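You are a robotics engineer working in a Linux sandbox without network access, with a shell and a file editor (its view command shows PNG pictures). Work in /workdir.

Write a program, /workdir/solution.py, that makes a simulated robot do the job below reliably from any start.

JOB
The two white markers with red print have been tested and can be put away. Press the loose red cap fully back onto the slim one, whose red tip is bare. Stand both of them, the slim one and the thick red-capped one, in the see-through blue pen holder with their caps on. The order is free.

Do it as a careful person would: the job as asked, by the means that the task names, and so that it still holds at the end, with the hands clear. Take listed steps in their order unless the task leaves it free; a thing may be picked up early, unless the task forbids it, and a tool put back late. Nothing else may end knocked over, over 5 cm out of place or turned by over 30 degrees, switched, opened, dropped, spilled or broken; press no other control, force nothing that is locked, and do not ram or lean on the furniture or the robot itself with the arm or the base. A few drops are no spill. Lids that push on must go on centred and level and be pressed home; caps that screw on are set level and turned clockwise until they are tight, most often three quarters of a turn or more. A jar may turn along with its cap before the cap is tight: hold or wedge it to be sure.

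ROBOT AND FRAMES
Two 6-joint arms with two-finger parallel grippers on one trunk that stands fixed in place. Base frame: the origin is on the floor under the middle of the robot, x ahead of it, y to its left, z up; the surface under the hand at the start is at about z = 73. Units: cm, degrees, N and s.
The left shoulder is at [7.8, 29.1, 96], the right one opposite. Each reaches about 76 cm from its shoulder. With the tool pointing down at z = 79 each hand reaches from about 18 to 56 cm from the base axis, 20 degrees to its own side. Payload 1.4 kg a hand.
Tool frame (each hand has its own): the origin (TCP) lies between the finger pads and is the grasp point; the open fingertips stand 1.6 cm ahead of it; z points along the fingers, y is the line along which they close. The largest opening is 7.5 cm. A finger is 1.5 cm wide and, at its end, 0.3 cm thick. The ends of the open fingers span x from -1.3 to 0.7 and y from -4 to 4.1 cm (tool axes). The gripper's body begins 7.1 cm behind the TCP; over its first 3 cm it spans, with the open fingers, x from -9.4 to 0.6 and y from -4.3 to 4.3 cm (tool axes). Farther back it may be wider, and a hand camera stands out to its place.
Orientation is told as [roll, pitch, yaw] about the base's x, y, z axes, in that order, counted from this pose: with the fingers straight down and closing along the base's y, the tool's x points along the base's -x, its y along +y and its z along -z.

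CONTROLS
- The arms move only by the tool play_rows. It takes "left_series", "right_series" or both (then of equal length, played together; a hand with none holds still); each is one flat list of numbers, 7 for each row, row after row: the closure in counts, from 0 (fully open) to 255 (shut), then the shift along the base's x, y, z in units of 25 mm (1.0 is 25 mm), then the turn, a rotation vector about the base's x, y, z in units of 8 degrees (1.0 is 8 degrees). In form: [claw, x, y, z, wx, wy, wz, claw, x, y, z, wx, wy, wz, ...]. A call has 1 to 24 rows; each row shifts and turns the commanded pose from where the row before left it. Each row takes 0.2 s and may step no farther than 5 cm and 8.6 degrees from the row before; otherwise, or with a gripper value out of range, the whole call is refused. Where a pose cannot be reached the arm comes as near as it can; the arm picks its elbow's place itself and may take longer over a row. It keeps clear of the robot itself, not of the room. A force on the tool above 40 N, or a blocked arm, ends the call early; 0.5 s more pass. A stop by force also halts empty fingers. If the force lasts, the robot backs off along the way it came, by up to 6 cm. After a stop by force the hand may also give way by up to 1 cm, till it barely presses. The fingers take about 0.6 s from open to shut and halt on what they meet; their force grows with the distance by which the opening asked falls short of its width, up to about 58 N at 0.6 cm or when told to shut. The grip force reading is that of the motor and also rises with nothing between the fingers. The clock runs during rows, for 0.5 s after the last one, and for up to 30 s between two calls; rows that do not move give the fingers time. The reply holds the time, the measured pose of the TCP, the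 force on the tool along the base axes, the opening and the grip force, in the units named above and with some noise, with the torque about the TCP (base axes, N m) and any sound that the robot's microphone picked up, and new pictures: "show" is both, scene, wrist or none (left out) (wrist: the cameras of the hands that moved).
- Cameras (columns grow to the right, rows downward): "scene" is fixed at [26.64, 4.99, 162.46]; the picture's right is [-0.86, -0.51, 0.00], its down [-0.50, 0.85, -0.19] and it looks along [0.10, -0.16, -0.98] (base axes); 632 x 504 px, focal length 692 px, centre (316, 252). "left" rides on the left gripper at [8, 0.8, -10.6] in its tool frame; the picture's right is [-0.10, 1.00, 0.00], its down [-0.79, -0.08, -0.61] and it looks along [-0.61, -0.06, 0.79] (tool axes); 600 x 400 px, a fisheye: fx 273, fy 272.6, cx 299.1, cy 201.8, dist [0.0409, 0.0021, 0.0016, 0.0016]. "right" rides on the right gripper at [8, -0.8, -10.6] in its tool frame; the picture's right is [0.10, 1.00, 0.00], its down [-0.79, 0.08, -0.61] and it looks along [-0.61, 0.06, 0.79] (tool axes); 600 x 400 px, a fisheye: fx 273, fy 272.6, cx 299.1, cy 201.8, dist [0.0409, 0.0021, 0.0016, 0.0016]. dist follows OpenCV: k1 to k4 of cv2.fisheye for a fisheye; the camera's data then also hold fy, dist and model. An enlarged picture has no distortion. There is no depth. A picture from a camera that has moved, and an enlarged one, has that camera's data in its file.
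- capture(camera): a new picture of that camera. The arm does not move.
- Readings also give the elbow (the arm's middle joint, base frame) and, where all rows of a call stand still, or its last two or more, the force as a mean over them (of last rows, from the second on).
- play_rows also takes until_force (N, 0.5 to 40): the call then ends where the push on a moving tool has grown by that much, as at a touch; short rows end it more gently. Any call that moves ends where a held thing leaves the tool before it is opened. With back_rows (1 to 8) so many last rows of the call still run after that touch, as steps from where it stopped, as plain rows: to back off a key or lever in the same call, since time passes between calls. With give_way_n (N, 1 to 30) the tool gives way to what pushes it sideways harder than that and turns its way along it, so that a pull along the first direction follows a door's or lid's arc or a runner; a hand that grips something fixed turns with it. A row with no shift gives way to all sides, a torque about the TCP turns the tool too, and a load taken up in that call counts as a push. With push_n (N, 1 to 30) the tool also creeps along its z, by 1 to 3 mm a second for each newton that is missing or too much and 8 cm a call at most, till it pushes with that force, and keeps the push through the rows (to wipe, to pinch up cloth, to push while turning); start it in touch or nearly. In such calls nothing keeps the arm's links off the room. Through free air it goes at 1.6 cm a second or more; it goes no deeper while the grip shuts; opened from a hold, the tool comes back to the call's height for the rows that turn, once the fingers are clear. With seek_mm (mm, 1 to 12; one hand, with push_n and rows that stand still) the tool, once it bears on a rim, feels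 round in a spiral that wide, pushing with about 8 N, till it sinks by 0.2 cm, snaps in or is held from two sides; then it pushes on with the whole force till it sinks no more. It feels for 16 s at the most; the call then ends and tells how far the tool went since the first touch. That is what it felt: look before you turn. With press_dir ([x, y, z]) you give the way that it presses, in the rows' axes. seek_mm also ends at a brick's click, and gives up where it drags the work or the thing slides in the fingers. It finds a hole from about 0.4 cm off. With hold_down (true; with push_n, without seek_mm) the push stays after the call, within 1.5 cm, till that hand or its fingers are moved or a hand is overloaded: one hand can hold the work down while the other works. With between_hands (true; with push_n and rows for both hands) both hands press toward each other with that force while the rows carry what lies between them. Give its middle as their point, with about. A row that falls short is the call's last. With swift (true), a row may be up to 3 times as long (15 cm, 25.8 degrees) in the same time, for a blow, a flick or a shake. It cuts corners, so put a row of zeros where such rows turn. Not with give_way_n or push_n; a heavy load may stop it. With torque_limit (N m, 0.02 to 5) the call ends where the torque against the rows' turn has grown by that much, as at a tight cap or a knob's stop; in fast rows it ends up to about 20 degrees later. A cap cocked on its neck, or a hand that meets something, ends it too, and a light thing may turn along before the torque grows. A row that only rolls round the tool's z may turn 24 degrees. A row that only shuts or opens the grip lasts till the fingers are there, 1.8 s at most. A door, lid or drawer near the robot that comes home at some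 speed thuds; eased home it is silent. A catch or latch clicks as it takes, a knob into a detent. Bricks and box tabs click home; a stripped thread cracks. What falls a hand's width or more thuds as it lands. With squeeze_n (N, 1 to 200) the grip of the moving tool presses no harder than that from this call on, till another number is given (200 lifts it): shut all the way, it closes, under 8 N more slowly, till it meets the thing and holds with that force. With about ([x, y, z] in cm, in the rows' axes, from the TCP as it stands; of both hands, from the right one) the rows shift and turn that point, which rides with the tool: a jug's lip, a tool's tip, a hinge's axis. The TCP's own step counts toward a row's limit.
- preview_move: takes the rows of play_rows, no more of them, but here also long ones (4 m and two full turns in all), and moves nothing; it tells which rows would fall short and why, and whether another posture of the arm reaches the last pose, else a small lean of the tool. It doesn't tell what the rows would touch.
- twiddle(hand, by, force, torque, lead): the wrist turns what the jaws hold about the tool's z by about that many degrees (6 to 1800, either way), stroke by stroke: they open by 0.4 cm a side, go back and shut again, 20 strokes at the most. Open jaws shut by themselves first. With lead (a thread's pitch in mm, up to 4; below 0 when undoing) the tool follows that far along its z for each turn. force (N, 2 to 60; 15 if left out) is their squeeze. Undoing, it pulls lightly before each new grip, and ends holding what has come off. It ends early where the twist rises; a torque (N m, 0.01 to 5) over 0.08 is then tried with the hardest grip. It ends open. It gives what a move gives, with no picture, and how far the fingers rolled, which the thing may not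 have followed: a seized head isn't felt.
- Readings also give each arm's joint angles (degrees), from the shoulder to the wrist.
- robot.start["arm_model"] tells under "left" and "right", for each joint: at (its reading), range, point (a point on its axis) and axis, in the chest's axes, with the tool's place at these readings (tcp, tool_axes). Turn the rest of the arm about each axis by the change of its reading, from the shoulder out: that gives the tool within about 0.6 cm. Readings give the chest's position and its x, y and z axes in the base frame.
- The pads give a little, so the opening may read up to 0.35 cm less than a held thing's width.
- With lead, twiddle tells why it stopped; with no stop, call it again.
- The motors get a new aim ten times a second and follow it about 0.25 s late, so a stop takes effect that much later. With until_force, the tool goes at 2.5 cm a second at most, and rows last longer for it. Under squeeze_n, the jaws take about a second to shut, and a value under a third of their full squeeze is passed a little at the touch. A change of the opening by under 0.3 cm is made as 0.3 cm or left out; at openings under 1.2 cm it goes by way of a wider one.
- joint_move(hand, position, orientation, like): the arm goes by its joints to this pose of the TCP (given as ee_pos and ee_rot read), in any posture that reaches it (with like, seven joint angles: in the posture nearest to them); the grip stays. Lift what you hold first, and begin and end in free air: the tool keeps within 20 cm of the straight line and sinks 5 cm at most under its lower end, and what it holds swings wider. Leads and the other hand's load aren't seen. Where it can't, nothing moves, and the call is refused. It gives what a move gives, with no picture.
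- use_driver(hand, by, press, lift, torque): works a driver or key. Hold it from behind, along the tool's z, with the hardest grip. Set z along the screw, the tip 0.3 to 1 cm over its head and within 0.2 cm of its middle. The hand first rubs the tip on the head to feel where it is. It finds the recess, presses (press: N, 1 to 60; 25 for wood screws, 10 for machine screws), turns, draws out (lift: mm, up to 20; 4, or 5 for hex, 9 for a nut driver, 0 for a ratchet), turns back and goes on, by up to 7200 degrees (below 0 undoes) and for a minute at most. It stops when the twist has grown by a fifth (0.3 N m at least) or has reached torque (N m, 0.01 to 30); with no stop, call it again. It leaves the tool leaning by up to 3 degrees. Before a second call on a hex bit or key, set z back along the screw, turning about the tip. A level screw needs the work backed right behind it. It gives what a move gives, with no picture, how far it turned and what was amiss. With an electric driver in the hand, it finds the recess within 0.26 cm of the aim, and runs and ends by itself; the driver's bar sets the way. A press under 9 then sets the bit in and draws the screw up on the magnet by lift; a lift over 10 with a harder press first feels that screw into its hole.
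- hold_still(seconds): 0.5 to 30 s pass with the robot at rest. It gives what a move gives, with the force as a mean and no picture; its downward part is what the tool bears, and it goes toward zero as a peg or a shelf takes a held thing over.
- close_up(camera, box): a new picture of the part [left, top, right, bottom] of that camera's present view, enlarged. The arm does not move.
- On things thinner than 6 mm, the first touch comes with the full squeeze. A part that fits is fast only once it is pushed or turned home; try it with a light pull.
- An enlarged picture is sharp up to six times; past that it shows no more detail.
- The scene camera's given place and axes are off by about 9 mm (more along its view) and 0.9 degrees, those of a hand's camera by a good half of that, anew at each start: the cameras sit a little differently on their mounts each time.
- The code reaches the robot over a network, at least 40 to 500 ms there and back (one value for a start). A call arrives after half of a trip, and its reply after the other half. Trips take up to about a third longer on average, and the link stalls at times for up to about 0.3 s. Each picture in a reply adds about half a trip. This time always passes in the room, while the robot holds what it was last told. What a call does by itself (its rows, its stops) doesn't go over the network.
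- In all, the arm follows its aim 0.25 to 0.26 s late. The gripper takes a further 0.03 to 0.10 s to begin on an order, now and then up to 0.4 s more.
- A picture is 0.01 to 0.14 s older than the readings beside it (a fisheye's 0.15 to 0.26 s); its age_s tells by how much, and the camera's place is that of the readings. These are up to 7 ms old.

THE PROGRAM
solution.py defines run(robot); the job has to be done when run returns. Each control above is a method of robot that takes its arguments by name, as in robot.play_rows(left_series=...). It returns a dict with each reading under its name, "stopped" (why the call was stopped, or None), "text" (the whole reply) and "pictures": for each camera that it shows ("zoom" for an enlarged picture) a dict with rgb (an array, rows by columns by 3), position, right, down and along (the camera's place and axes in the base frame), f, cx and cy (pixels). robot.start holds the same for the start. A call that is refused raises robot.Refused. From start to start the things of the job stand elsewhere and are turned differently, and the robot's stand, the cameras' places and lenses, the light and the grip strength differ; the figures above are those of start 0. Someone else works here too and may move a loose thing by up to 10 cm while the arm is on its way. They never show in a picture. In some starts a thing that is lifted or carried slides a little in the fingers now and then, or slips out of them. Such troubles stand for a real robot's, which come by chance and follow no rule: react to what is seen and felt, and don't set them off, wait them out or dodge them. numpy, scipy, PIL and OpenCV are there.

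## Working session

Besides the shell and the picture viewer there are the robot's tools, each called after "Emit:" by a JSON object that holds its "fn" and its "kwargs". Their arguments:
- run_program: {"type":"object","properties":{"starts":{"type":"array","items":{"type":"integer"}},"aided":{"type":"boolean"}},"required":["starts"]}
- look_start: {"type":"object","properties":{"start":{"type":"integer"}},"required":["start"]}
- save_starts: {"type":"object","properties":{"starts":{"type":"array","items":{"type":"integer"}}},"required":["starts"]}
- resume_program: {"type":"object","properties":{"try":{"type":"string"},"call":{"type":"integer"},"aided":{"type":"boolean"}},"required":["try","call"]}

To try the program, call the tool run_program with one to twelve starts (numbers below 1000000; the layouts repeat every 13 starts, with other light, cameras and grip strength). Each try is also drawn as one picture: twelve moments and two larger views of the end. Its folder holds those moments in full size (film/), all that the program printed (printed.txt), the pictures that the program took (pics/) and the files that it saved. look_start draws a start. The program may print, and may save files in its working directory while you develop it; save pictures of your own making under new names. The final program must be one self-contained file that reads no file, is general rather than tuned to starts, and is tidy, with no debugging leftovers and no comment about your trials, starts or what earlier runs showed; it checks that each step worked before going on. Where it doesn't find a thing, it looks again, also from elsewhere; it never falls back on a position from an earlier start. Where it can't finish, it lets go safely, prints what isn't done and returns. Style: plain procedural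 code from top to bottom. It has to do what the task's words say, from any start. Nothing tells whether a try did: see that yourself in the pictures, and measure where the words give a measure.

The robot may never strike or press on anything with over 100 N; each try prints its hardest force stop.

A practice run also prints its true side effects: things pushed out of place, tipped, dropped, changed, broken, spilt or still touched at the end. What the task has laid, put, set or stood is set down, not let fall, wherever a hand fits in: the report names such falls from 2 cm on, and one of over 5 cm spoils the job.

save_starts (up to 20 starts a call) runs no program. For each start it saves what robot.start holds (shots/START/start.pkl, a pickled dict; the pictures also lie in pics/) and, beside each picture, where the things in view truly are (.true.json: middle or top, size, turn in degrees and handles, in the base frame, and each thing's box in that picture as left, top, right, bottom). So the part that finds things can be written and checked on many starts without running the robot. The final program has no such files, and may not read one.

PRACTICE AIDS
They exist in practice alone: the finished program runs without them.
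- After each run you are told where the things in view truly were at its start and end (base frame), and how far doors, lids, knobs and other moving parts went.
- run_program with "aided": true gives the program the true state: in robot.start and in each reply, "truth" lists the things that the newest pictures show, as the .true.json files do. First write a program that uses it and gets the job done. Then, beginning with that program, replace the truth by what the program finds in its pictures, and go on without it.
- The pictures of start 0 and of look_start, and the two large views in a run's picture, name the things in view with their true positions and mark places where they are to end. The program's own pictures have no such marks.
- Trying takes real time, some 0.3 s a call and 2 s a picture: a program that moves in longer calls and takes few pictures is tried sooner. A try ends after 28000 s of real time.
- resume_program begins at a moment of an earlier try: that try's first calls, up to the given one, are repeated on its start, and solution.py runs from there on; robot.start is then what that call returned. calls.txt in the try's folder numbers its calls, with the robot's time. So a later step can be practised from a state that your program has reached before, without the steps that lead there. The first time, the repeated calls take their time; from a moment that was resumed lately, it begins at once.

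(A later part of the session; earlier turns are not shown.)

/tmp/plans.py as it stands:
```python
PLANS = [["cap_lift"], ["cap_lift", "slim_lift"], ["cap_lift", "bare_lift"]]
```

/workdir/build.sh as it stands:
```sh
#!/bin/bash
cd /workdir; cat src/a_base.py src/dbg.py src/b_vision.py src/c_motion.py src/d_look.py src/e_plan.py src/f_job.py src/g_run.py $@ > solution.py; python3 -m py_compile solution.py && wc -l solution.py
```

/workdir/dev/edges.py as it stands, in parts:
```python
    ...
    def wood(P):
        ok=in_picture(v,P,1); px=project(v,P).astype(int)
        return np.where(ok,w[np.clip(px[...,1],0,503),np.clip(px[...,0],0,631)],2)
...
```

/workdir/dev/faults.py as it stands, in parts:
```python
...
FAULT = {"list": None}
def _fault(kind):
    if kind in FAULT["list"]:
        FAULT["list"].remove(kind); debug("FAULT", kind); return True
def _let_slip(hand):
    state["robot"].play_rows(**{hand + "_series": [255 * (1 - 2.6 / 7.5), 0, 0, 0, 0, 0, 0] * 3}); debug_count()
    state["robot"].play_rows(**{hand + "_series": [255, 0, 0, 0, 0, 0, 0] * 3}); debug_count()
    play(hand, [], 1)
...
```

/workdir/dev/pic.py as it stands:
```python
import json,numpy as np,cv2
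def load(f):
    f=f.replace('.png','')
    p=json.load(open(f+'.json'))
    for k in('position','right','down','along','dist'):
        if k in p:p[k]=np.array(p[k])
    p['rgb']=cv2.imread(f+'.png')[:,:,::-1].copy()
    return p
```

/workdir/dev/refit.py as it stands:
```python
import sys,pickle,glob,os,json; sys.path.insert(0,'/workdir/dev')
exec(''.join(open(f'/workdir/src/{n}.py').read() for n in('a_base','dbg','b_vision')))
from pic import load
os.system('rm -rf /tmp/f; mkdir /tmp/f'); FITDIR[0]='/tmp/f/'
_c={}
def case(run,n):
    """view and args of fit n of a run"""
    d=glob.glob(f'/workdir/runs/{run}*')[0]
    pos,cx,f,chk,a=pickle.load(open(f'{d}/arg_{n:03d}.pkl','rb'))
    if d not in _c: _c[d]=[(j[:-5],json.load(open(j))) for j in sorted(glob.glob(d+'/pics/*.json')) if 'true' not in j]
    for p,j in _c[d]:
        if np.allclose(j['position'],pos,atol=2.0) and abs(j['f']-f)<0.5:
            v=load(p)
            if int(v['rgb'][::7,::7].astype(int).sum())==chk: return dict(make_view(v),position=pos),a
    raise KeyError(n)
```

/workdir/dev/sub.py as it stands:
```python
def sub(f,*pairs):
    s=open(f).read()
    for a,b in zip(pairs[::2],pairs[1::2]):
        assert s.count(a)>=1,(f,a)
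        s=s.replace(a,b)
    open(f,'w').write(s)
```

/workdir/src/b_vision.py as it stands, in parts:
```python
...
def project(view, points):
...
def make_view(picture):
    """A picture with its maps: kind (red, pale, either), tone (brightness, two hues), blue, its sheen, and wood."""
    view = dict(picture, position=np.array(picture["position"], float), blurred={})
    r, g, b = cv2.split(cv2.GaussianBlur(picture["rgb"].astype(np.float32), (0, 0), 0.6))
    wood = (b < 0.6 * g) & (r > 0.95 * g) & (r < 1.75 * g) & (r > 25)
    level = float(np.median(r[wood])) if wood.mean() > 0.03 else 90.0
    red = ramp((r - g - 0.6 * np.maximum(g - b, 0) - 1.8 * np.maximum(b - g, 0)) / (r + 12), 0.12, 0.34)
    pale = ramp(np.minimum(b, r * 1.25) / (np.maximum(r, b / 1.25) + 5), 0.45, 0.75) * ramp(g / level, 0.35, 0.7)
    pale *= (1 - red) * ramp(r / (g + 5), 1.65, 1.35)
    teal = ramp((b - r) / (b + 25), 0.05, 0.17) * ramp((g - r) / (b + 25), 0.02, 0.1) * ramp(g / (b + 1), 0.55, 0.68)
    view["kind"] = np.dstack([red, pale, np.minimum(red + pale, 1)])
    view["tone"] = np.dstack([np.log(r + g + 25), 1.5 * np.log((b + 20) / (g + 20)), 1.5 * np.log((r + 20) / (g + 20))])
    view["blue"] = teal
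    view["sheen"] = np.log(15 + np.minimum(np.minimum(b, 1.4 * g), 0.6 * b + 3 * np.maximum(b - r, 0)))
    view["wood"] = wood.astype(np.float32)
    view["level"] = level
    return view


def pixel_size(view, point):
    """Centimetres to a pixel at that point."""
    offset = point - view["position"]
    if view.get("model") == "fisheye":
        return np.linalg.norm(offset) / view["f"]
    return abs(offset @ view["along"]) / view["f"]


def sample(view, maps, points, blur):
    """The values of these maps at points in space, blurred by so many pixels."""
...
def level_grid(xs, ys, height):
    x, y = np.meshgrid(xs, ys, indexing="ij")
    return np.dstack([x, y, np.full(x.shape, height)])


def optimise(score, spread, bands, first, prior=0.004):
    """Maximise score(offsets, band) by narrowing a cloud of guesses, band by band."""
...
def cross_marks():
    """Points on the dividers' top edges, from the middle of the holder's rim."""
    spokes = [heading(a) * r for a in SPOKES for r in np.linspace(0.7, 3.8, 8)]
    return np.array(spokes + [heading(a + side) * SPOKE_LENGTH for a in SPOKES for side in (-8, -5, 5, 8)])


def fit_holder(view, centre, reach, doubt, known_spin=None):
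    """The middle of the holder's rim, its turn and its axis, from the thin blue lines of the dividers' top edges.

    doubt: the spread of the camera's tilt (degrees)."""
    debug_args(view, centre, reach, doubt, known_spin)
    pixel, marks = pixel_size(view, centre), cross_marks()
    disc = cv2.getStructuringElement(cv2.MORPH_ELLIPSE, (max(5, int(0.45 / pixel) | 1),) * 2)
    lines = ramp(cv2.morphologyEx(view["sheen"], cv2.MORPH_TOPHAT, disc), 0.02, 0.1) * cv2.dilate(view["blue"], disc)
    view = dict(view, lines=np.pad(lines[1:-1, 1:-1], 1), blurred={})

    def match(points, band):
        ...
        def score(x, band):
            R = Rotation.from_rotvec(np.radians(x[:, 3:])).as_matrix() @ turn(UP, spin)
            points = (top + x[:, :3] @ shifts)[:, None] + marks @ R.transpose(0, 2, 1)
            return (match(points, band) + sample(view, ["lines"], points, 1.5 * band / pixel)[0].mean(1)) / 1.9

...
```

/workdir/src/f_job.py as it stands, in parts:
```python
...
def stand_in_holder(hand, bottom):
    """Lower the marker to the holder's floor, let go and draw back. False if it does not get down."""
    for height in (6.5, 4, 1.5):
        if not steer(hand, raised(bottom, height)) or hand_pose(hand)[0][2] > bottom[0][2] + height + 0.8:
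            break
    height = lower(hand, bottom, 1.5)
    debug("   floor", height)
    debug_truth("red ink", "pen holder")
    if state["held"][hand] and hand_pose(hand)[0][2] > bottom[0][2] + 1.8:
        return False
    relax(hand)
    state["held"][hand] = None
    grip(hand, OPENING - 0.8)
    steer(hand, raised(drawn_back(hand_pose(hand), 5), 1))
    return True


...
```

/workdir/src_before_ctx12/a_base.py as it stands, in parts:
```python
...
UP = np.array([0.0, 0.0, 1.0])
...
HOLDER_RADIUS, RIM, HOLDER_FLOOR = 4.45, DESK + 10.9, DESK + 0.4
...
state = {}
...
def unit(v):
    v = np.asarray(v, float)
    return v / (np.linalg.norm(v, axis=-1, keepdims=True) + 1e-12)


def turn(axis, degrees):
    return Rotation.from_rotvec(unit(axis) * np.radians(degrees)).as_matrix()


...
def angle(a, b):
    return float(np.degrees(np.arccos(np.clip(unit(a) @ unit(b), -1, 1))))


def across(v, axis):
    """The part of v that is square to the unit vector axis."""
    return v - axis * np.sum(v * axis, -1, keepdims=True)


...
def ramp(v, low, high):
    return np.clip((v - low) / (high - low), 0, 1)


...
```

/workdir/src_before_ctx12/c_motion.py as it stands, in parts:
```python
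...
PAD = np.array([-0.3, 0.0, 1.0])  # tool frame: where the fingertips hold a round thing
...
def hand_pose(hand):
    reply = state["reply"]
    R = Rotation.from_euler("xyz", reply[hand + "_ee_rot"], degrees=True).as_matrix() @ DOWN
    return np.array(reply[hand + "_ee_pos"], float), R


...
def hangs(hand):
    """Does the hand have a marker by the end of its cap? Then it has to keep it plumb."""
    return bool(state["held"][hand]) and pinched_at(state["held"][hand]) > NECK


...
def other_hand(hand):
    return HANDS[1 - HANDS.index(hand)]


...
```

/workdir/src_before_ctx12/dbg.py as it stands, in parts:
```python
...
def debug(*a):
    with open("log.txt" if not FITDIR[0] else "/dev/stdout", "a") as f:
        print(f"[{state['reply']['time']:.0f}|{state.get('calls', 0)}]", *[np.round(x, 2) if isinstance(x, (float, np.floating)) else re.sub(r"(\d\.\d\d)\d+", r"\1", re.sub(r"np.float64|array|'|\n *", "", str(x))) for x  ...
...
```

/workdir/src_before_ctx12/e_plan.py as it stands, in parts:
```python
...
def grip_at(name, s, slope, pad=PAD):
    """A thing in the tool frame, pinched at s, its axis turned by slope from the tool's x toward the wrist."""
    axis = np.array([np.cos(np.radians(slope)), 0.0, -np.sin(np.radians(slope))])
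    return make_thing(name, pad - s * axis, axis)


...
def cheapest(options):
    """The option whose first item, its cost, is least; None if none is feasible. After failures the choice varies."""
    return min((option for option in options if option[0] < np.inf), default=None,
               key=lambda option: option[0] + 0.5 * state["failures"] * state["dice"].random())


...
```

View /tmp/m.jpg

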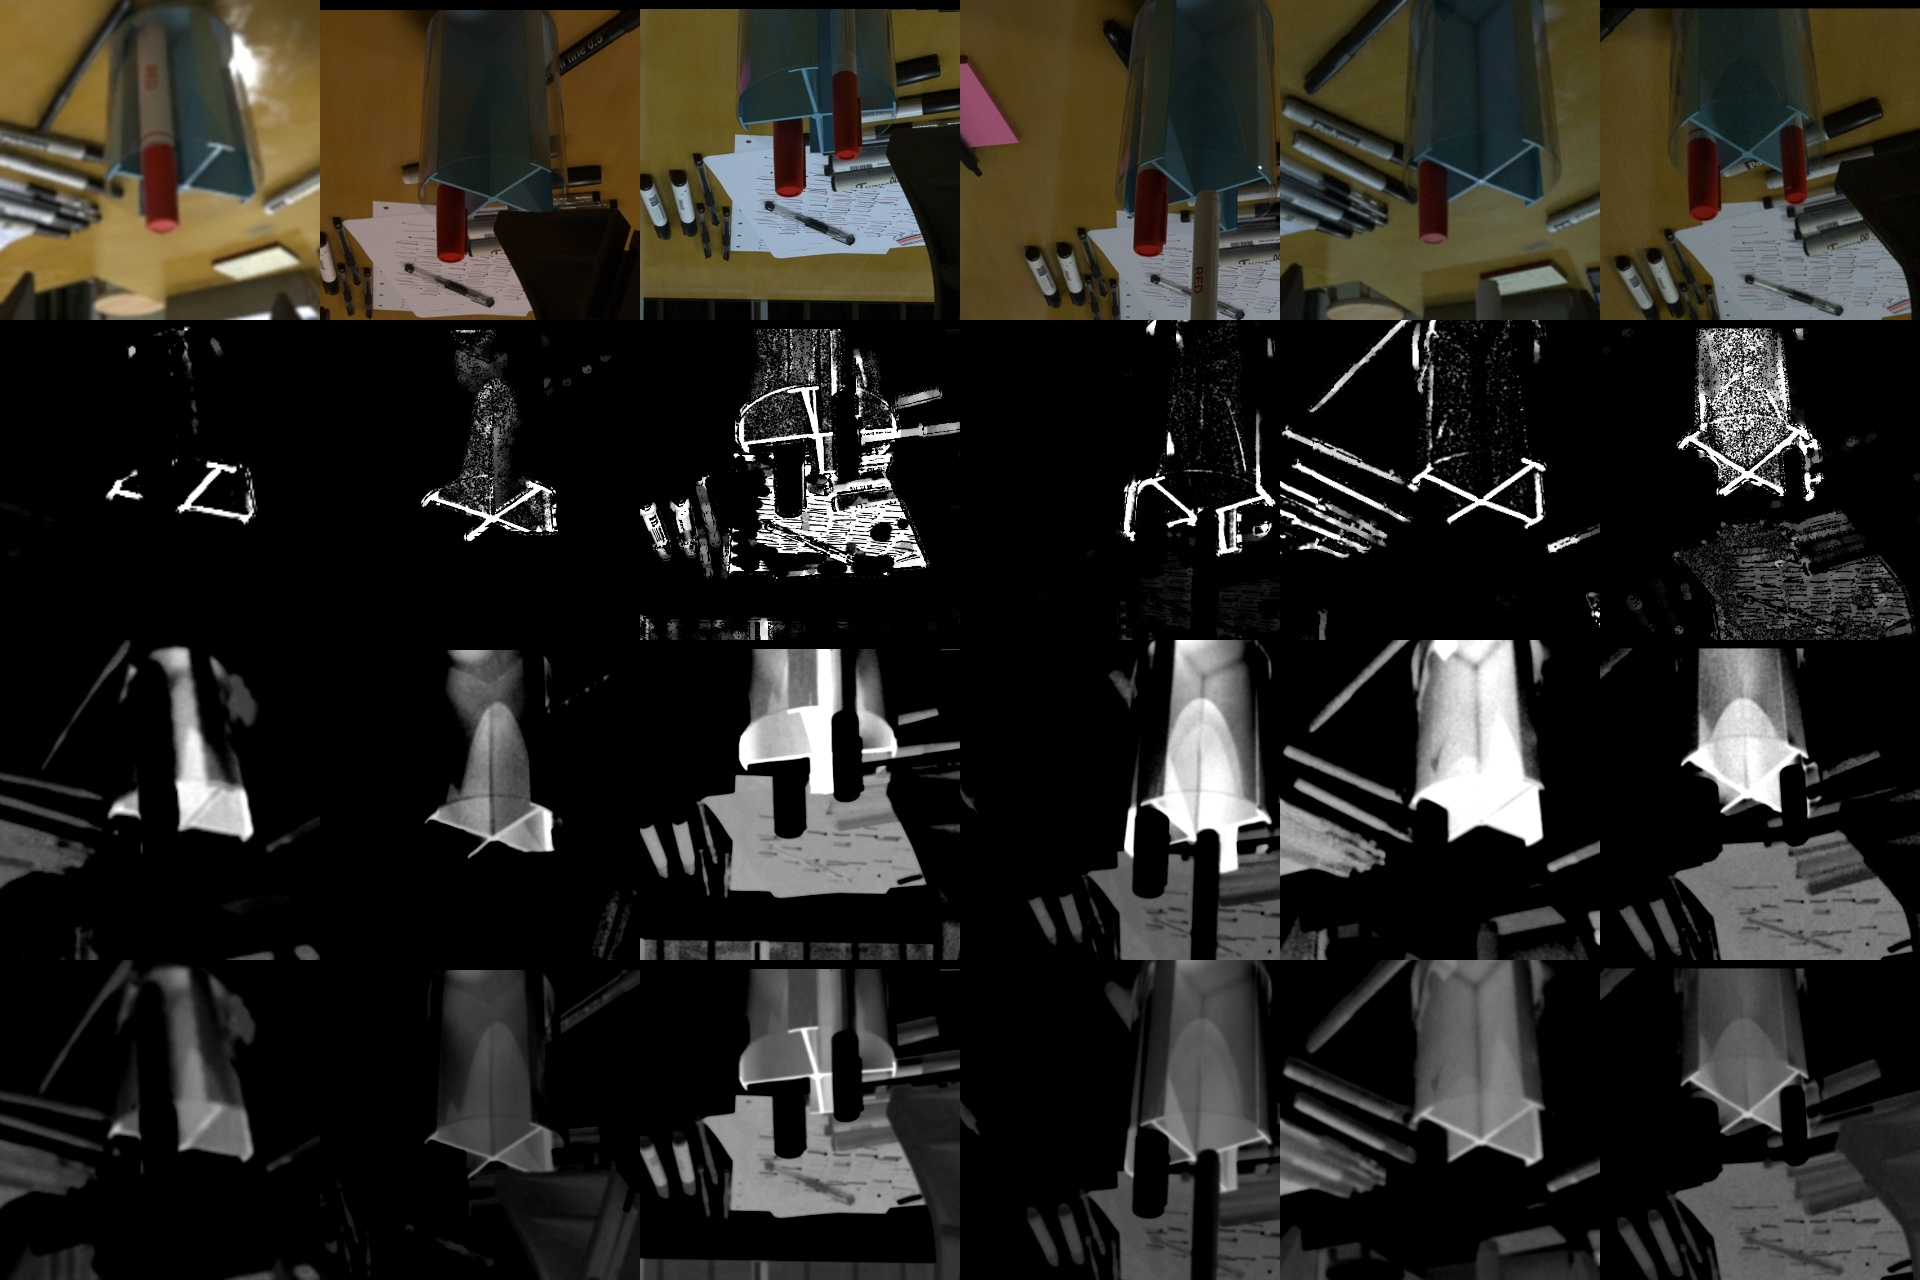

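```bash
cd /workdir && cat > /tmp/collect2.py <<'E'
exec(open('/workdir/dev/refit.py').read())
import glob,pickle,os
cases=[]
for d in sorted(glob.glob('/workdir/runs/02[89]*')+glob.glob('/workdir/runs/03[347]*')):
    got=[]
    for f in sorted(glob.glob(d+'/arg_*.pkl')):
        a=pickle.load(open(f,'rb'))[4]
        if len(a)==4 and a[3] is None: got.append(int(f[-7:-4]))
    for n in sorted(set(got[:1]+got[-2:])):
            try: v,a=case(os.path.basename(d),n)
            except KeyError: print("miss",d,n); continue
            cases.append((os.path.basename(d),n,{k:v[k] for k in v if k in('rgb','position','right','down','along','f','cx','cy','fy','model','dist')},a))
pickle.dump(cases,open('/tmp/scene_cases.pkl','wb')); print(len(cases))
E
python3 /tmp/collect2.py
cat > /tmp/hfit.py <<'E'
def divider_map(view, centre):
    pixel = pixel_size(view, centre)
    disc = cv2.getStructuringElement(cv2.MORPH_ELLIPSE, (max(5, int(0.45 / pixel) | 1),) * 2)
    r, g, b = cv2.split(cv2.GaussianBlur(view["rgb"].astype(np.float32), (0, 0), max(0.6, 0.04 / pixel)))
    teal = np.minimum(b - r, 1.6 * (g - r)) / (b + 25)
    def top(m, area): return np.sort(m, None)[-int(area / pixel ** 2)]
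    blue = ramp(teal - np.clip(top(teal, 3) - 0.2, 0.02, 0.18), 0, 0.08)
    sheen = np.log(15 + np.minimum(np.minimum(b, 1.4 * g), 0.6 * b + 3 * np.maximum(b - r, 0)))
    lines = cv2.morphologyEx(sheen, cv2.MORPH_TOPHAT, disc) * cv2.dilate(blue, disc)
    lines = ramp(lines / max(top(lines, 1.0), 0.1), 0.2, 0.7)
    lines = np.maximum(lines - cv2.GaussianBlur(lines, (0, 0), 0.6 / pixel), 0)
    return np.pad(lines[1:-1, 1:-1], 1)
E
cat > /tmp/t.py <<'E'
exec(open('/workdir/dev/refit.py').read())
exec(open('/tmp/hfit.py').read())
import pickle,time
cases=pickle.load(open('/tmp/holder_cases.pkl','rb')); sc=pickle.load(open('/tmp/scene_cases.pkl','rb'))
want=[('037_start715',31),('037_start732',99),('037_start737',94),('037_start733',85),('037_start735',107),('034_start720',72)]
rows=[]
for group in ([c for c in cases if c[:2] in want], sc[1::len(sc)//6][:6]):
  ims=[]
  for d,n,pic,a in group:
        v=dict(make_view(pic),position=np.array(pic['position']))
        pixel=pixel_size(v,a[0])
        c=project(v,a[0]).astype(int); R=int(8/pixel)
        def crop(m):
            m=np.pad(m,((R,R),(R,R))+((0,0),)*(m.ndim-2))[c[1]:c[1]+2*R,c[0]:c[0]+2*R]
            if m.ndim==2: m=np.dstack([np.clip(m,0,1)*255]*3)
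            return cv2.resize(m.astype(np.uint8),(300,300))
        ims.append(np.vstack([crop(pic['rgb'][:,:,::-1]),crop(divider_map(v,a[0]))]))
  rows.append(np.hstack(ims))
cv2.imwrite('/tmp/m.jpg',np.vstack(rows))
E
python3 /tmp/t.py
```

```text
150
```

View /tmp/m.jpg

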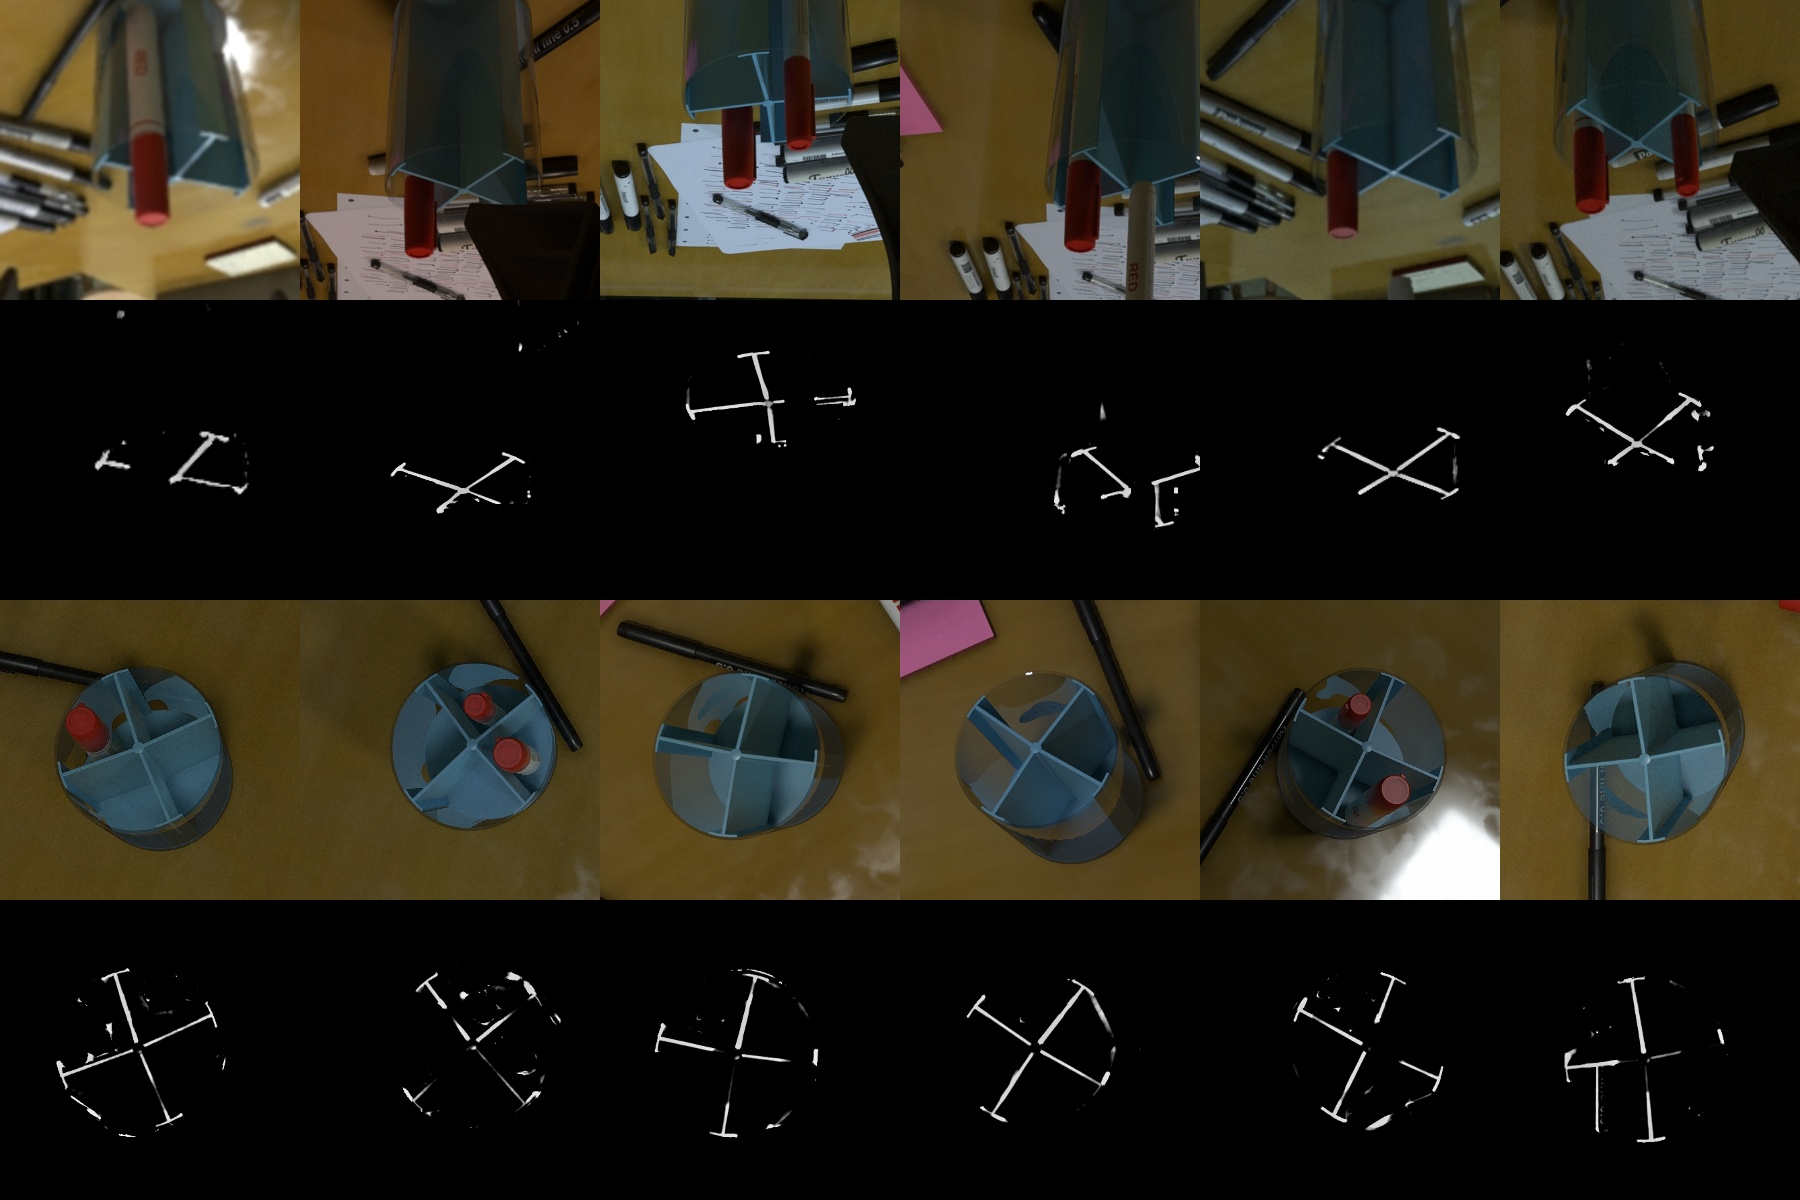

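```bash
cd /workdir && sed -i 's/0.1), 0.2, 0.7)/0.1), 0.13, 0.5)/' /tmp/hfit.py && cat >> /tmp/hfit.py <<'E'

def fit_holder2(view, centre, reach, doubt, known_spin=None, nstarts=3, depths=(0,), first=800, bands=(0.2,0.1,0.05)):
    pixel, marks = pixel_size(view, centre), cross_marks()
    view = dict(view, lines=divider_map(view, centre), blurred={})

    def match(points, band):
        return np.tanh(2.5 * np.sqrt(band / 0.05) * sample(view, ["lines"], points, band / pixel)[0]).mean(1)

    offsets = np.arange(-reach, reach, 0.25)
    grid = level_grid(centre[0] + offsets, centre[1] + offsets, RIM).reshape(-1, 3)
    spins = np.arange(0, 90, 4.0) if known_spin is None else known_spin + np.arange(-12, 13, 4.0)
    scores = np.array([match(grid[:, None] + marks[:32] @ turn(UP, spin).T, 0.1) for spin in spins])
    starts, best = [], None
    for _ in range(nstarts):
        i, j = np.unravel_index(np.argmax(scores), scores.shape)
        starts += [(grid[j], spins[i] + quarter) for quarter in ((0, 90, 180, 270) if known_spin is None else [0])]
        scores[:, np.linalg.norm(grid - grid[j], axis=1) < 0.7] = 0
    for top0, spin in starts:
      for depth in depths:
        ray=unit(top0 - view["position"]); top=top0+depth*ray
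        shifts = np.array([[1, 0, 0], [0, 1, 0], ray])

        def score(x, band):
            R = Rotation.from_rotvec(np.radians(x[:, 3:])).as_matrix() @ turn(UP, spin)
            points = (top + x[:, :3] @ shifts)[:, None] + marks @ R.transpose(0, 2, 1)
            return (match(points, band) + sample(view, ["lines"], points, 1.5 * band / pixel)[0].mean(1)) / 1.7

        x, value = optimise(score, [0.2, 0.2, 2, doubt, doubt, 3], list(bands), first)
        if best is None or value > best["score"]:
            best = {"top": top + x[:3] @ shifts, "spin": spin + x[5], "score": value,
                    "axis": Rotation.from_rotvec(np.radians([x[3], x[4], 0])).apply(UP)}
    return best
E
cat > /tmp/t.py <<'E'
exec(open('/workdir/dev/refit.py').read())
exec(open('/tmp/hfit.py').read())
import pickle,time
dbg=debug_fit
def debug_fit(*a): pass
cases=pickle.load(open('/tmp/holder_cases.pkl','rb'))
ref=[]
def desc(h,v,a):
    ray=unit(h['top']-v['position']); side=unit(np.cross(UP,ray)); fw=np.cross(side,UP)
    return 's %.2f dspin %5.1f side %5.1f fwd %5.1f z %.1f'%(h['score'],h['spin']-a[3],np.degrees(h['axis']@side),np.degrees(h['axis']@fw),h['top'][2])
for d,n,pic,a in cases:
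    v=dict(make_view(pic),position=np.array(pic['position']))
    H=max((fit_holder2(v,*a,nstarts=3,depths=(-3,-1.5,0,1.5,3),first=3000,bands=b) for b in ((0.2,0.1,0.05),(0.3,0.15,0.08,0.05))),key=lambda h:h['score'])
    h=fit_holder2(v,*a); ref.append(H)
    bad=angle(h['axis'],H['axis'])>2 or abs(h['spin']-H['spin'])>3
    if bad or H['score']<0.7: print(d,n,'BAD' if bad else 'low',desc(H,v,a),'|',desc(h,v,a)); dbg(v,[H],'holder')
pickle.dump(ref,open('/tmp/holder_ref.pkl','wb'))
print(np.percentile([h['score'] for h in ref],[0,5,25,50,100]))
E
time python3 /tmp/t.py
```

```text
033_start713 24 low s 0.67 dspin  -2.9 side  -1.4 fwd   2.1 z 83.2 | s 0.67 dspin  -3.1 side  -1.1 fwd   2.1 z 83.2
034_start715 93 low s 0.69 dspin   0.5 side   3.0 fwd  -0.8 z 84.5 | s 0.69 dspin   0.5 side   2.9 fwd  -0.9 z 84.5
034_start720 72 low s 0.61 dspin   1.7 side   2.9 fwd  -0.7 z 85.0 | s 0.61 dspin   1.8 side   2.5 fwd  -0.5 z 85.0
034_start724 74 low s 0.64 dspin   0.3 side   2.0 fwd   1.4 z 83.7 | s 0.64 dspin   0.3 side   2.0 fwd   1.5 z 83.7
034_start726 105 low s 0.65 dspin  -2.8 side   0.0 fwd   2.6 z 83.1 | s 0.65 dspin  -2.8 side   0.0 fwd   2.6 z 83.1
037_start731 122 low s 0.69 dspin   0.8 side  -2.0 fwd   2.0 z 83.9 | s 0.69 dspin   0.8 side  -2.0 fwd   1.9 z 83.9
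037_start733 79 low s 0.65 dspin   1.3 side   2.3 fwd  -2.7 z 85.9 | s 0.65 dspin   1.4 side   2.1 fwd  -2.8 z 85.9
037_start733 85 low s 0.65 dspin   0.1 side  -2.5 fwd  -3.0 z 86.5 | s 0.65 dspin   0.1 side  -2.5 fwd  -3.0 z 86.4
037_start733 90 low s 0.66 dspin   1.5 side   2.9 fwd  -1.4 z 85.4 | s 0.66 dspin   1.6 side   2.9 fwd  -1.5 z 85.4
037_start737 31 low s 0.68 dspin   1.0 side   2.3 fwd   1.4 z 83.2 | s 0.68 dspin   1.0 side   2.3 fwd   1.5 z 83.2
037_start737 91 low s 0.64 dspin   2.3 side   1.5 fwd   1.9 z 83.6 | s 0.64 dspin   2.3 side   1.4 fwd   1.8 z 83.6
[0.61 0.69 0.79 0.84 0.98]
real	2m56.160s
user	2m58.323s
sys	0m3.367s
```

```bash
cd /workdir && cat > /tmp/t.py <<'E'
exec(open('/workdir/dev/refit.py').read())
exec(open('/tmp/hfit.py').read())
import pickle,time
dbg=debug_fit
def debug_fit(*a): pass
cases=pickle.load(open('/tmp/holder_cases.pkl','rb')); ref=pickle.load(open('/tmp/holder_ref.pkl','rb'))
for (d,n,pic,a),h in zip(cases,ref):
    ray=unit(h['top']-pic['position']); side=unit(np.cross(UP,ray))
    if abs(h['spin']-a[3])>5.5 or abs(np.degrees(h['axis']@side))>4.5 or abs(h['top'][2]-83.9)>2.6: print(d,n,round(h['spin']-a[3],1),round(np.degrees(h['axis']@side),1),h['top'][2].round(1))
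# negatives: the same views, searched 12 cm away from the holder
neg=[]
for d,n,pic,a in cases[::4]:
    v=dict(make_view(pic),position=np.array(pic['position']))
    for off in ([9,0,0],[-9,0,0]):
        neg.append(fit_holder2(v,a[0]+off,3,3,a[3])['score'])
print('neg',np.percentile(neg,[50,90,100]))
sc=pickle.load(open('/tmp/scene_cases.pkl','rb'))
S=[]
for d,n,pic,a in sc:
    v=dict(make_view(pic),position=np.array(pic['position']))
    o=fit_holder(v,*a); h=fit_holder2(v,*a); S.append((o['score'],h['score']))
    ds=(h['spin']-o['spin']+180)%360-180
    if abs(ds)>1.5 or h['score']<0.62 or np.linalg.norm(across(h['top']-o['top'],unit(h['top']-v['position'])))>0.15: print(d,n,'old %.2f %.1f new %.2f %.1f'%(o['score'],o['spin'],h['score'],h['spin']),o['top'],h['top'])
print(np.percentile(S,[0,5,25,50,100],axis=0))
E
time python3 /tmp/t.py
```

```text
034_start716 25 -4.5 -5.3 82.8
034_start716 28 -5.7 -1.8 82.6
034_start716 31 -5.9 -1.5 82.7
034_start716 105 -4.7 -5.3 82.9
034_start720 21 1.4 -0.3 86.5
034_start720 24 1.2 -0.5 86.6
037_start716 32 -4.6 -5.4 82.9
037_start716 35 -5.9 -1.8 82.5
037_start716 38 -5.7 -1.8 82.5
037_start716 41 -5.5 -2.3 82.6
037_start716 103 -4.5 -5.5 82.5
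037_start729 32 -3.4 -4.8 82.5
037_start730 25 0.7 -4.8 84.0
037_start733 25 1.0 -1.9 86.6
037_start733 28 1.3 -2.2 86.5
neg [0.12 0.27 0.44]
029_start601 102 old 0.65 273.3 new 0.35 5.1 [77.68  1.24 81.18] [78.54  1.37 80.02]
029_start605 1 old 0.88 122.0 new 0.58 122.0 [56.01 -2.41 84.43] [56.02 -2.39 84.24]
034_start719 1 old 0.59 336.2 new 0.33 199.4 [80.18 -4.45 84.37] [84.03 -5.41 82.24]
034_start719 110 old 0.20 132.1 new 0.16 221.7 [60.78 42.51 85.58] [60.96 46.77 84.75]
037_start728 130 old 0.26 247.0 new 0.21 59.1 [83.24 46.23 83.43] [83.88 41.54 83.17]
037_start732 1 old 0.92 198.3 new 0.60 198.4 [ 60.36 -10.17  84.43] [ 60.36 -10.16  84.33]
037_start735 1 old 0.80 122.5 new 0.57 122.4 [57.69 -2.18 86.47] [57.73 -2.13 85.95]
037_start735 105 old 0.83 122.7 new 0.58 122.5 [57.71 -2.17 86.4 ] [57.74 -2.12 85.75]
037_start735 127 old 0.81 114.9 new 0.61 115.0 [58.36 -1.72 86.25] [58.36 -1.72 86.3 ]
[[0.2  0.16]
 [0.83 0.6 ]
 [0.92 0.75]
 [0.94 0.83]
 [1.01 0.98]]
real	1m25.660s
user	1m25.339s
sys	0m0.311s
```

```bash
cd /workdir && cat > /tmp/t.py <<'E'
exec(open('/workdir/dev/refit.py').read())
exec(open('/tmp/hfit.py').read())
import pickle,time
sc=pickle.load(open('/tmp/scene_cases.pkl','rb'))
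want=[('029_start605',1),('037_start732',1),('037_start735',1),('029_start601',102),('034_start719',1)]
ims=[]
for d,n,pic,a in [c for c in sc if c[:2] in want]:
        v=dict(make_view(pic),position=np.array(pic['position']))
        pixel=pixel_size(v,a[0])
        c=project(v,a[0]).astype(int); R=int(8/pixel)
        def crop(m):
            m=np.pad(m,((R,R),(R,R))+((0,0),)*(m.ndim-2))[c[1]:c[1]+2*R,c[0]:c[0]+2*R]
            if m.ndim==2: m=np.dstack([np.clip(m,0,1)*255]*3)
            return cv2.resize(m.astype(np.uint8),(300,300))
        ims.append(np.vstack([crop(pic['rgb'][:,:,::-1]),crop(divider_map(v,a[0]))]))
cv2.imwrite('/tmp/m.jpg',np.hstack(ims))
E
python3 /tmp/t.py
```

```text
(no output)
```

View /tmp/m.jpg

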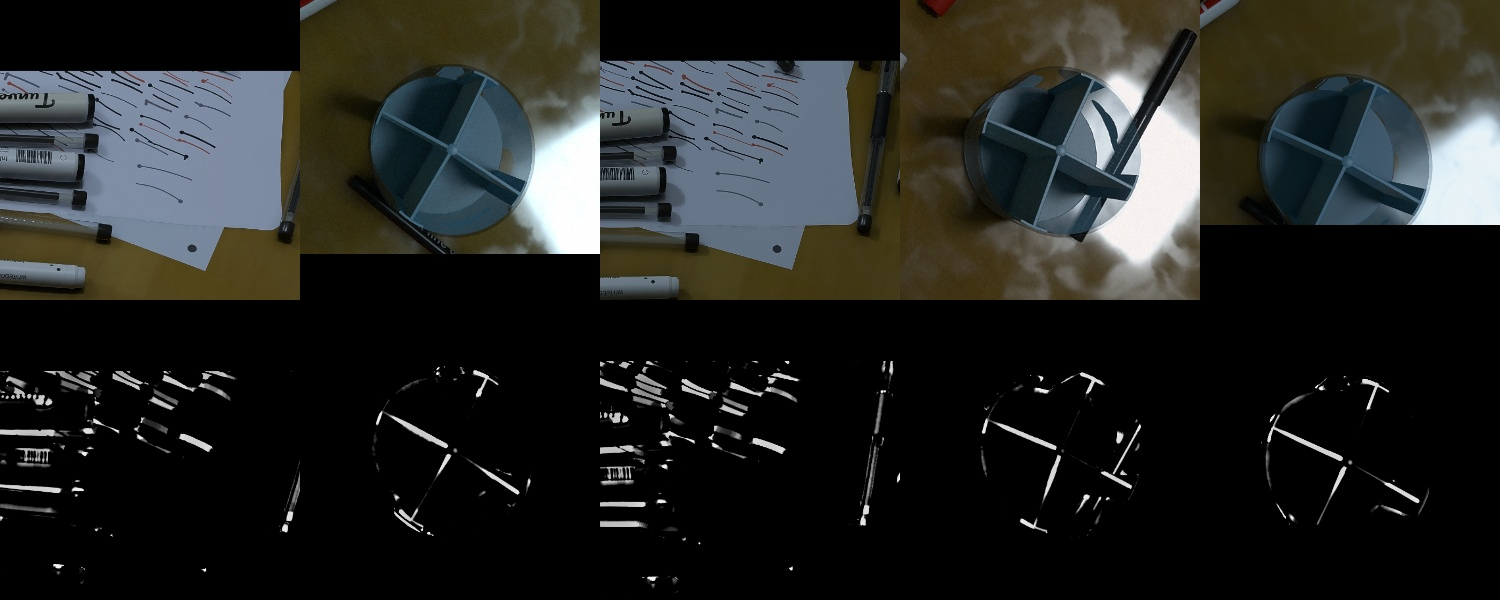

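```bash
cd /workdir && cat > /tmp/t.py <<'E'
import sys
exec(open('/workdir/dev/refit.py').read())
lo,hi=sys.argv[1:3]
exec(open('/tmp/hfit.py').read().replace('0.13, 0.5)',f'{lo}, {hi})'))
import pickle,time
cases=pickle.load(open('/tmp/holder_cases.pkl','rb')); ref=pickle.load(open('/tmp/holder_ref.pkl','rb'))
bad=[];W=[]
for (d,n,pic,a),H in zip(cases,ref):
    v=dict(make_view(pic),position=np.array(pic['position']))
    h=fit_holder2(v,*a); W.append(h['score'])
    if angle(h['axis'],H['axis'])>2 or abs(h['spin']-H['spin'])>3: bad.append((d,n))
sc=pickle.load(open('/tmp/scene_cases.pkl','rb')); P=[];N=[]
for d,n,pic,a in sc:
    v=dict(make_view(pic),position=np.array(pic['position']))
    h=fit_holder2(v,*a); (N if a[0][0]>70 or abs(a[0][1])>30 else P).append(h['score'])
print(lo,hi,'watch',np.sort(W)[:4],bad,'scene',np.sort(P)[:5],'neg',np.sort(N))
E
(python3 /tmp/t.py 0.08 0.35 & python3 /tmp/t.py 0.06 0.25; wait)
```

```text
0.06 0.25 watch [0.63 0.67 0.67 0.67] [('037_start733', 31)] scene [0.71 0.71 0.73 0.74 0.76] neg [0.17 0.3  0.42 0.45]
0.08 0.35 watch [0.62 0.66 0.66 0.66] [('037_start733', 31)] scene [0.66 0.66 0.67 0.67 0.7 ] neg [0.16 0.27 0.38 0.41]
```

```bash
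cd /workdir && grep -h "   floor" runs/03[347]*/log.txt | awk '{printf "%s ", $3}' | tr ' ' '\n' | sort -n | tr '\n' ' '; echo; grep -h "in holder" runs/037*/log.txt | awk '{print $5, $(NF-2), $(NF-1), $NF}' | tr '\n' ';'; grep -h "   rim" runs/03[347]*/log.txt | awk '{printf "%s ", $3}'
```

```text
-0.61 -0.39 -0.33 -0.21 -0.13 -0.08 -0.08 -0.07 -0.05 -0.04 -0.01 -0.01 -0.01 0.0 0.01 0.01 0.02 0.04 0.04 0.05 0.06 0.07 0.08 0.09 0.09 0.09 0.11 0.11 0.11 0.12 0.12 0.13 0.14 0.14 0.16 0.18 0.22 0.23 0.25 0.26 0.26 0.29 0.31 0.32 0.53 0.58 0.64 0.71 0.79 1.27 1.48 
0.74 0.92 -0.31 0.15;0.86 0.96 -0.39 0.13;1.0 0.96 -0.49 -0.01;0.87 0.97 0.01 0.18;0.81 0.96 -0.22 0.16;0.72 0.97 -0.29 0.13;0.86 0.94 -0.3 0.17;0.84 0.95 -0.24 0.0;0.99 0.95 -0.41 -0.06;0.84 0.96 -0.1 0.17;0.91 0.95 -0.1 -0.02;0.9 0.96 -0.11 0.17;0.84 0.96 -0.15 0.05;0.72 0.97 -0.44 0.05;0.92 0.96 -0.04 0.02;0.91 0.00 -0.0 -0.0;0.78 0.89 -0.42 0.08;0.81 0.96 -0.46 0.32;0.97 0.96 -0.12 0.03;0.76 0.89 -1.37 0.68;0.98 0.93 -0.11 0.12;0.94 0.98 -0.41 0.13;0.76 0.97 -0.21 0.18;0.71 0.66 -0.07 0.49;-1.85 -1.72 -1.68 -1.84 -1.93 -1.65 -1.67 -1.71 -1.88 -1.84 -1.8 0.57 -1.79 -1.83 -1.91 -2.06 -1.69 -1.82 -1.74 -1.79 -1.81 -1.82 -1.82 -1.9 -1.83 -1.86 -1.96 -1.7 -1.86 -1.9 -1.84 -1.84 -1.77 -1.76 -1.81 -1.82 -1.74 -1.69 -1.67 -1.81 -1.76 -2.19 -1.79 -1.79 -1.73 -1.81 -1.97 0.58 -1.87 -1.91 -1.65 -1.8 -1.66 
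```

```bash
cd /workdir/src && cat > /tmp/e.py <<'E'
exec(open('/workdir/dev/sub.py').read())
sub('b_vision.py','''tone (brightness, two hues), blue, its sheen, and wood."""''','''tone (brightness, two hues), blue and wood."""''',
'''    view["sheen"] = np.log(15 + np.minimum(np.minimum(b, 1.4 * g), 0.6 * b + 3 * np.maximum(b - r, 0)))
''','',
'''def fit_holder(view, centre, reach, doubt, known_spin=None):
    """The middle of the holder's rim, its turn and its axis, from the thin blue lines of the dividers' top edges.
''','''def blue_lines(view, pixel):
    """A map of thin bright lines in the picture's bluest part. Both are judged against the strongest that it shows."""
    def strongest(values, area):
        return np.sort(values, None)[-int(area / pixel ** 2)]

    r, g, b = cv2.split(cv2.GaussianBlur(view["rgb"].astype(np.float32), (0, 0), max(0.6, 0.04 / pixel)))
    teal = np.minimum(b - r, 1.6 * (g - r)) / (b + 25)
    blue = ramp(teal - np.clip(strongest(teal, 3) - 0.2, 0.02, 0.18), 0, 0.08)
    sheen = np.log(15 + np.minimum(np.minimum(b, 1.4 * g), 0.6 * b + 3 * np.maximum(b - r, 0)))
    disc = cv2.getStructuringElement(cv2.MORPH_ELLIPSE, (max(5, int(0.45 / pixel) | 1),) * 2)
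    lines = cv2.morphologyEx(sheen, cv2.MORPH_TOPHAT, disc) * cv2.dilate(blue, disc)
    lines = ramp(lines / max(strongest(lines, 1), 0.1), 0.08, 0.35)
    lines = np.maximum(lines - cv2.GaussianBlur(lines, (0, 0), 0.6 / pixel), 0)
    return np.pad(lines[1:-1, 1:-1], 1)


def fit_holder(view, centre, reach, doubt, known_spin=None):
    """The middle of the holder's rim, its turn and its axis, from the thin blue lines of the dividers' top edges.
''',
'''    disc = cv2.getStructuringElement(cv2.MORPH_ELLIPSE, (max(5, int(0.45 / pixel) | 1),) * 2)
    lines = ramp(cv2.morphologyEx(view["sheen"], cv2.MORPH_TOPHAT, disc), 0.02, 0.1) * cv2.dilate(view["blue"], disc)
    view = dict(view, lines=np.pad(lines[1:-1, 1:-1], 1), blurred={})
''','''    view = dict(view, lines=blue_lines(view, pixel), blurred={})
''','''[0].mean(1)) / 1.9''','''[0].mean(1)) / 1.5''')
sub('f_job.py','''    if state["held"][hand] and hand_pose(hand)[0][2] > bottom[0][2] + 1.8:
''','''    if state["held"][hand] and hand_pose(hand)[0][2] > bottom[0][2] + 1.1 + 0.2 * state["failures"]:
''')
E
python3 /tmp/e.py && cd .. && ./build.sh; grep -h -B3 "in holder right 0.91 " runs/037*/log.txt | cut -c1-200; grep -l "in holder right 0.91 .*score 0.00" runs/037*/log.txt
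```

```text
1864 solution.py
[94|69]       steer l by [-0.16  0.08 -0.4 ] off [ 0.17 -0.1   0.37] 1.0 lag [-0.53  0.44 -1.36] w [0.  1.1 1.7 0.  0.4 0.2] Fz 4.2
[94|69]    floor -0.07
[98|72]       steer l by [-2.17  4.02  3.04] off [ 0.02 -0.13 -0.35] 0.7 lag [-0.23  0.26  0.31] w [0.2 1.3 1.7 1.1 0.4 0.6] Fz -2.4
[98|73]    in holder right 0.91 thick mid [48.79 -3.06 80.7 ] axis [-0.03 -0.06  1.  ] score 0.95 -0.1 -0.02
--
[315|236]       steer l by [-0.12  0.   -0.4 ] off [ 0.06 -0.11  0.39] 0.6 lag [-0.49  0.21 -1.77] w [0.1 2.4 0.8 0.  0.  0.3] Fz 2.2
[315|236]    floor -0.13
[320|239]       steer l by [-3.32  3.29  2.78] off [ 0.15 -0.03  0.47] 0.5 lag [-0.04 -0.01  0.8 ] w [0.1 1.7 1.1 1.1 0.  0.4] Fz -1.3
[320|240]    in holder right 0.91 slim mid [63.82 -5.73 79.61] axis [0.08 0.09 0.99] score 0.00 -0.0 -0.0
runs/037_start732/log.txt
```

```bash
cd /workdir && cat dev/faults.py; cat /tmp/plans.py; cat /tmp/first.py
```

```text
# ---- practice only: let go of things on purpose to exercise the recovery paths
FAULT = {"list": None}
def _fault(kind):
    if kind in FAULT["list"]:
        FAULT["list"].remove(kind); debug("FAULT", kind); return True
def _let_slip(hand):
    state["robot"].play_rows(**{hand + "_series": [255 * (1 - 2.6 / 7.5), 0, 0, 0, 0, 0, 0] * 3}); debug_count()
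    state["robot"].play_rows(**{hand + "_series": [255, 0, 0, 0, 0, 0, 0] * 3}); debug_count()
    play(hand, [], 1)
_rise = rise
def rise(hand, height, step=1.5):
    ok = _rise(hand, height, step)
    held = state["held"][hand]
    if held and height == 4.5 and _fault(held["name"] + "_lift"):
        if held["name"] == "cap":
            p, R = hand_pose(hand); a = np.random.default_rng(FAULT["seed"]).uniform(0, 360)
            steer(hand, (p - 1.5 * UP, turn(heading(a), 24) @ R))
        _let_slip(hand)
    return ok
_check_grip = check_grip
def check_grip(hand, sideways=0.07):
    held = state["held"][hand]
    if held and sideways == 0.07 and _fault(held["name"] + "_over"):
        _let_slip(hand)
    return _check_grip(hand, sideways)
_stand_in_holder = stand_in_holder
def stand_in_holder(hand, bottom):
    if _fault(state["held"][hand]["name"] + "_inside"):
        _let_slip(hand)
    return _stand_in_holder(hand, bottom)
_press_cap = press_cap
def press_cap(way):
    if _fault("cap_threaded"):
        _let_slip("left")
    return _press_cap(way) if state["held"]["left"] else None
_run = run
def run(robot):
    key = int(abs(robot.start["pictures"]["scene"]["position"][0]) * 1000) % 1000
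    FAULT["seed"] = key
    FAULT["list"] = list(PLANS[key % len(PLANS)])
    state["reply"] = robot.start
    debug("FAULTS", FAULT["list"])
    _run(robot)
PLANS = [["cap_lift"], ["cap_lift", "slim_lift"], ["cap_lift", "bare_lift"]]


def run(robot):
    begin(robot)
    attempt(2, store_marker, "thick")
    attempt(2, empty_hands)
```

```bash
cd /workdir && python3 - <<'E'
s=open('dev/faults.py').read()
s=s.replace('''    if held and sideways == 0.07 and _fault(held["name"] + "_over"):
        _let_slip(hand)
''','''    if held and sideways == 0.07 and _fault(held["name"] + ("_holder" if hangs(hand) else "_over")):
        _let_slip(hand)
    if held and sideways == 0.15 and _fault(held["name"] + "_hang"):
        _let_slip(hand)
''')
s=s.replace('''_run = run
''','''_pick = pick
def pick(hand, held, side):
    if _fault(held["name"] + "_moved"):
        state["things"][held["name"]]["foot"] = state["things"][held["name"]]["foot"] + [-4.0, 4.0, 0]
    return _pick(hand, held, side)
_best_insertion = best_insertion
def best_insertion(hand, held):
    if state["held"][hand] is held and _fault(held["name"] + "_holdermoved"):
        state["holder"]["top"] = state["holder"]["top"] + [-4.0, 4.0, 0]
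    return _best_insertion(hand, held)
_reach_for_marker = reach_for_marker
def reach_for_marker(hand, held, side):
    ok = _reach_for_marker(hand, held, side)
    if _fault(held["name"] + "_offered"):
        _let_slip(other_hand(hand))
    return ok
_storing_grip = storing_grip
def storing_grip(name):
    if "mirror" not in FAULT["list"]:
        return _storing_grip(name)
    grips = [("right", grip_at(name, 12.3, slope, PAD - [0, 0, 0.3])) for slope in (156, 160, 164)]
    plans = [best_insertion(hand, held) for hand, held in grips]
    debug("MIRROR", [p and p[0] for p in plans])
    return cheapest((plan[0], hand, held) for plan, (hand, held) in zip(plans, grips) if plan) or _storing_grip(name)
_run = run
''')
s=s.replace('FAULT["list"] = list(PLANS[key % len(PLANS)])','FAULT["list"] = list(PLANS[key])')
open('dev/faults.py','w').write(s)
import json,glob
plans={715:["thick_over"],716:["slim_over"],718:["mirror"],728:["thick_hang","cap_moved"],729:["slim_holder"],730:["mirror"],731:["thick_holder","bare_moved"],732:["thick_offered","slim_holdermoved"],733:["cap_lift","slim_hang"],735:[],736:["bare_over","thick_holdermoved"],737:["cap_over","thick_moved"]}
P={}
for k,v in plans.items():
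    j=json.load(open(f'runs/037_start{k}/pics/000_scene.json')); P[int(abs(j['position'][0])*1000)%1000]=v
print(len(P)); open('/tmp/plans.py','w').write(f'PLANS = {P}\n')
E
cat /tmp/plans.py; ./build.sh dev/faults.py /tmp/plans.py
```

```text
11
PLANS = {330: ['thick_over'], 970: ['slim_over'], 550: ['mirror'], 290: ['thick_hang', 'cap_moved'], 30: ['slim_holder'], 920: ['mirror'], 0: ['thick_holder', 'bare_moved'], 510: ['thick_offered', 'slim_holdermoved'], 360: ['bare_over', 'thick_holdermoved'], 320: [], 740: ['cap_over', 'thick_moved']}
1936 solution.py
```

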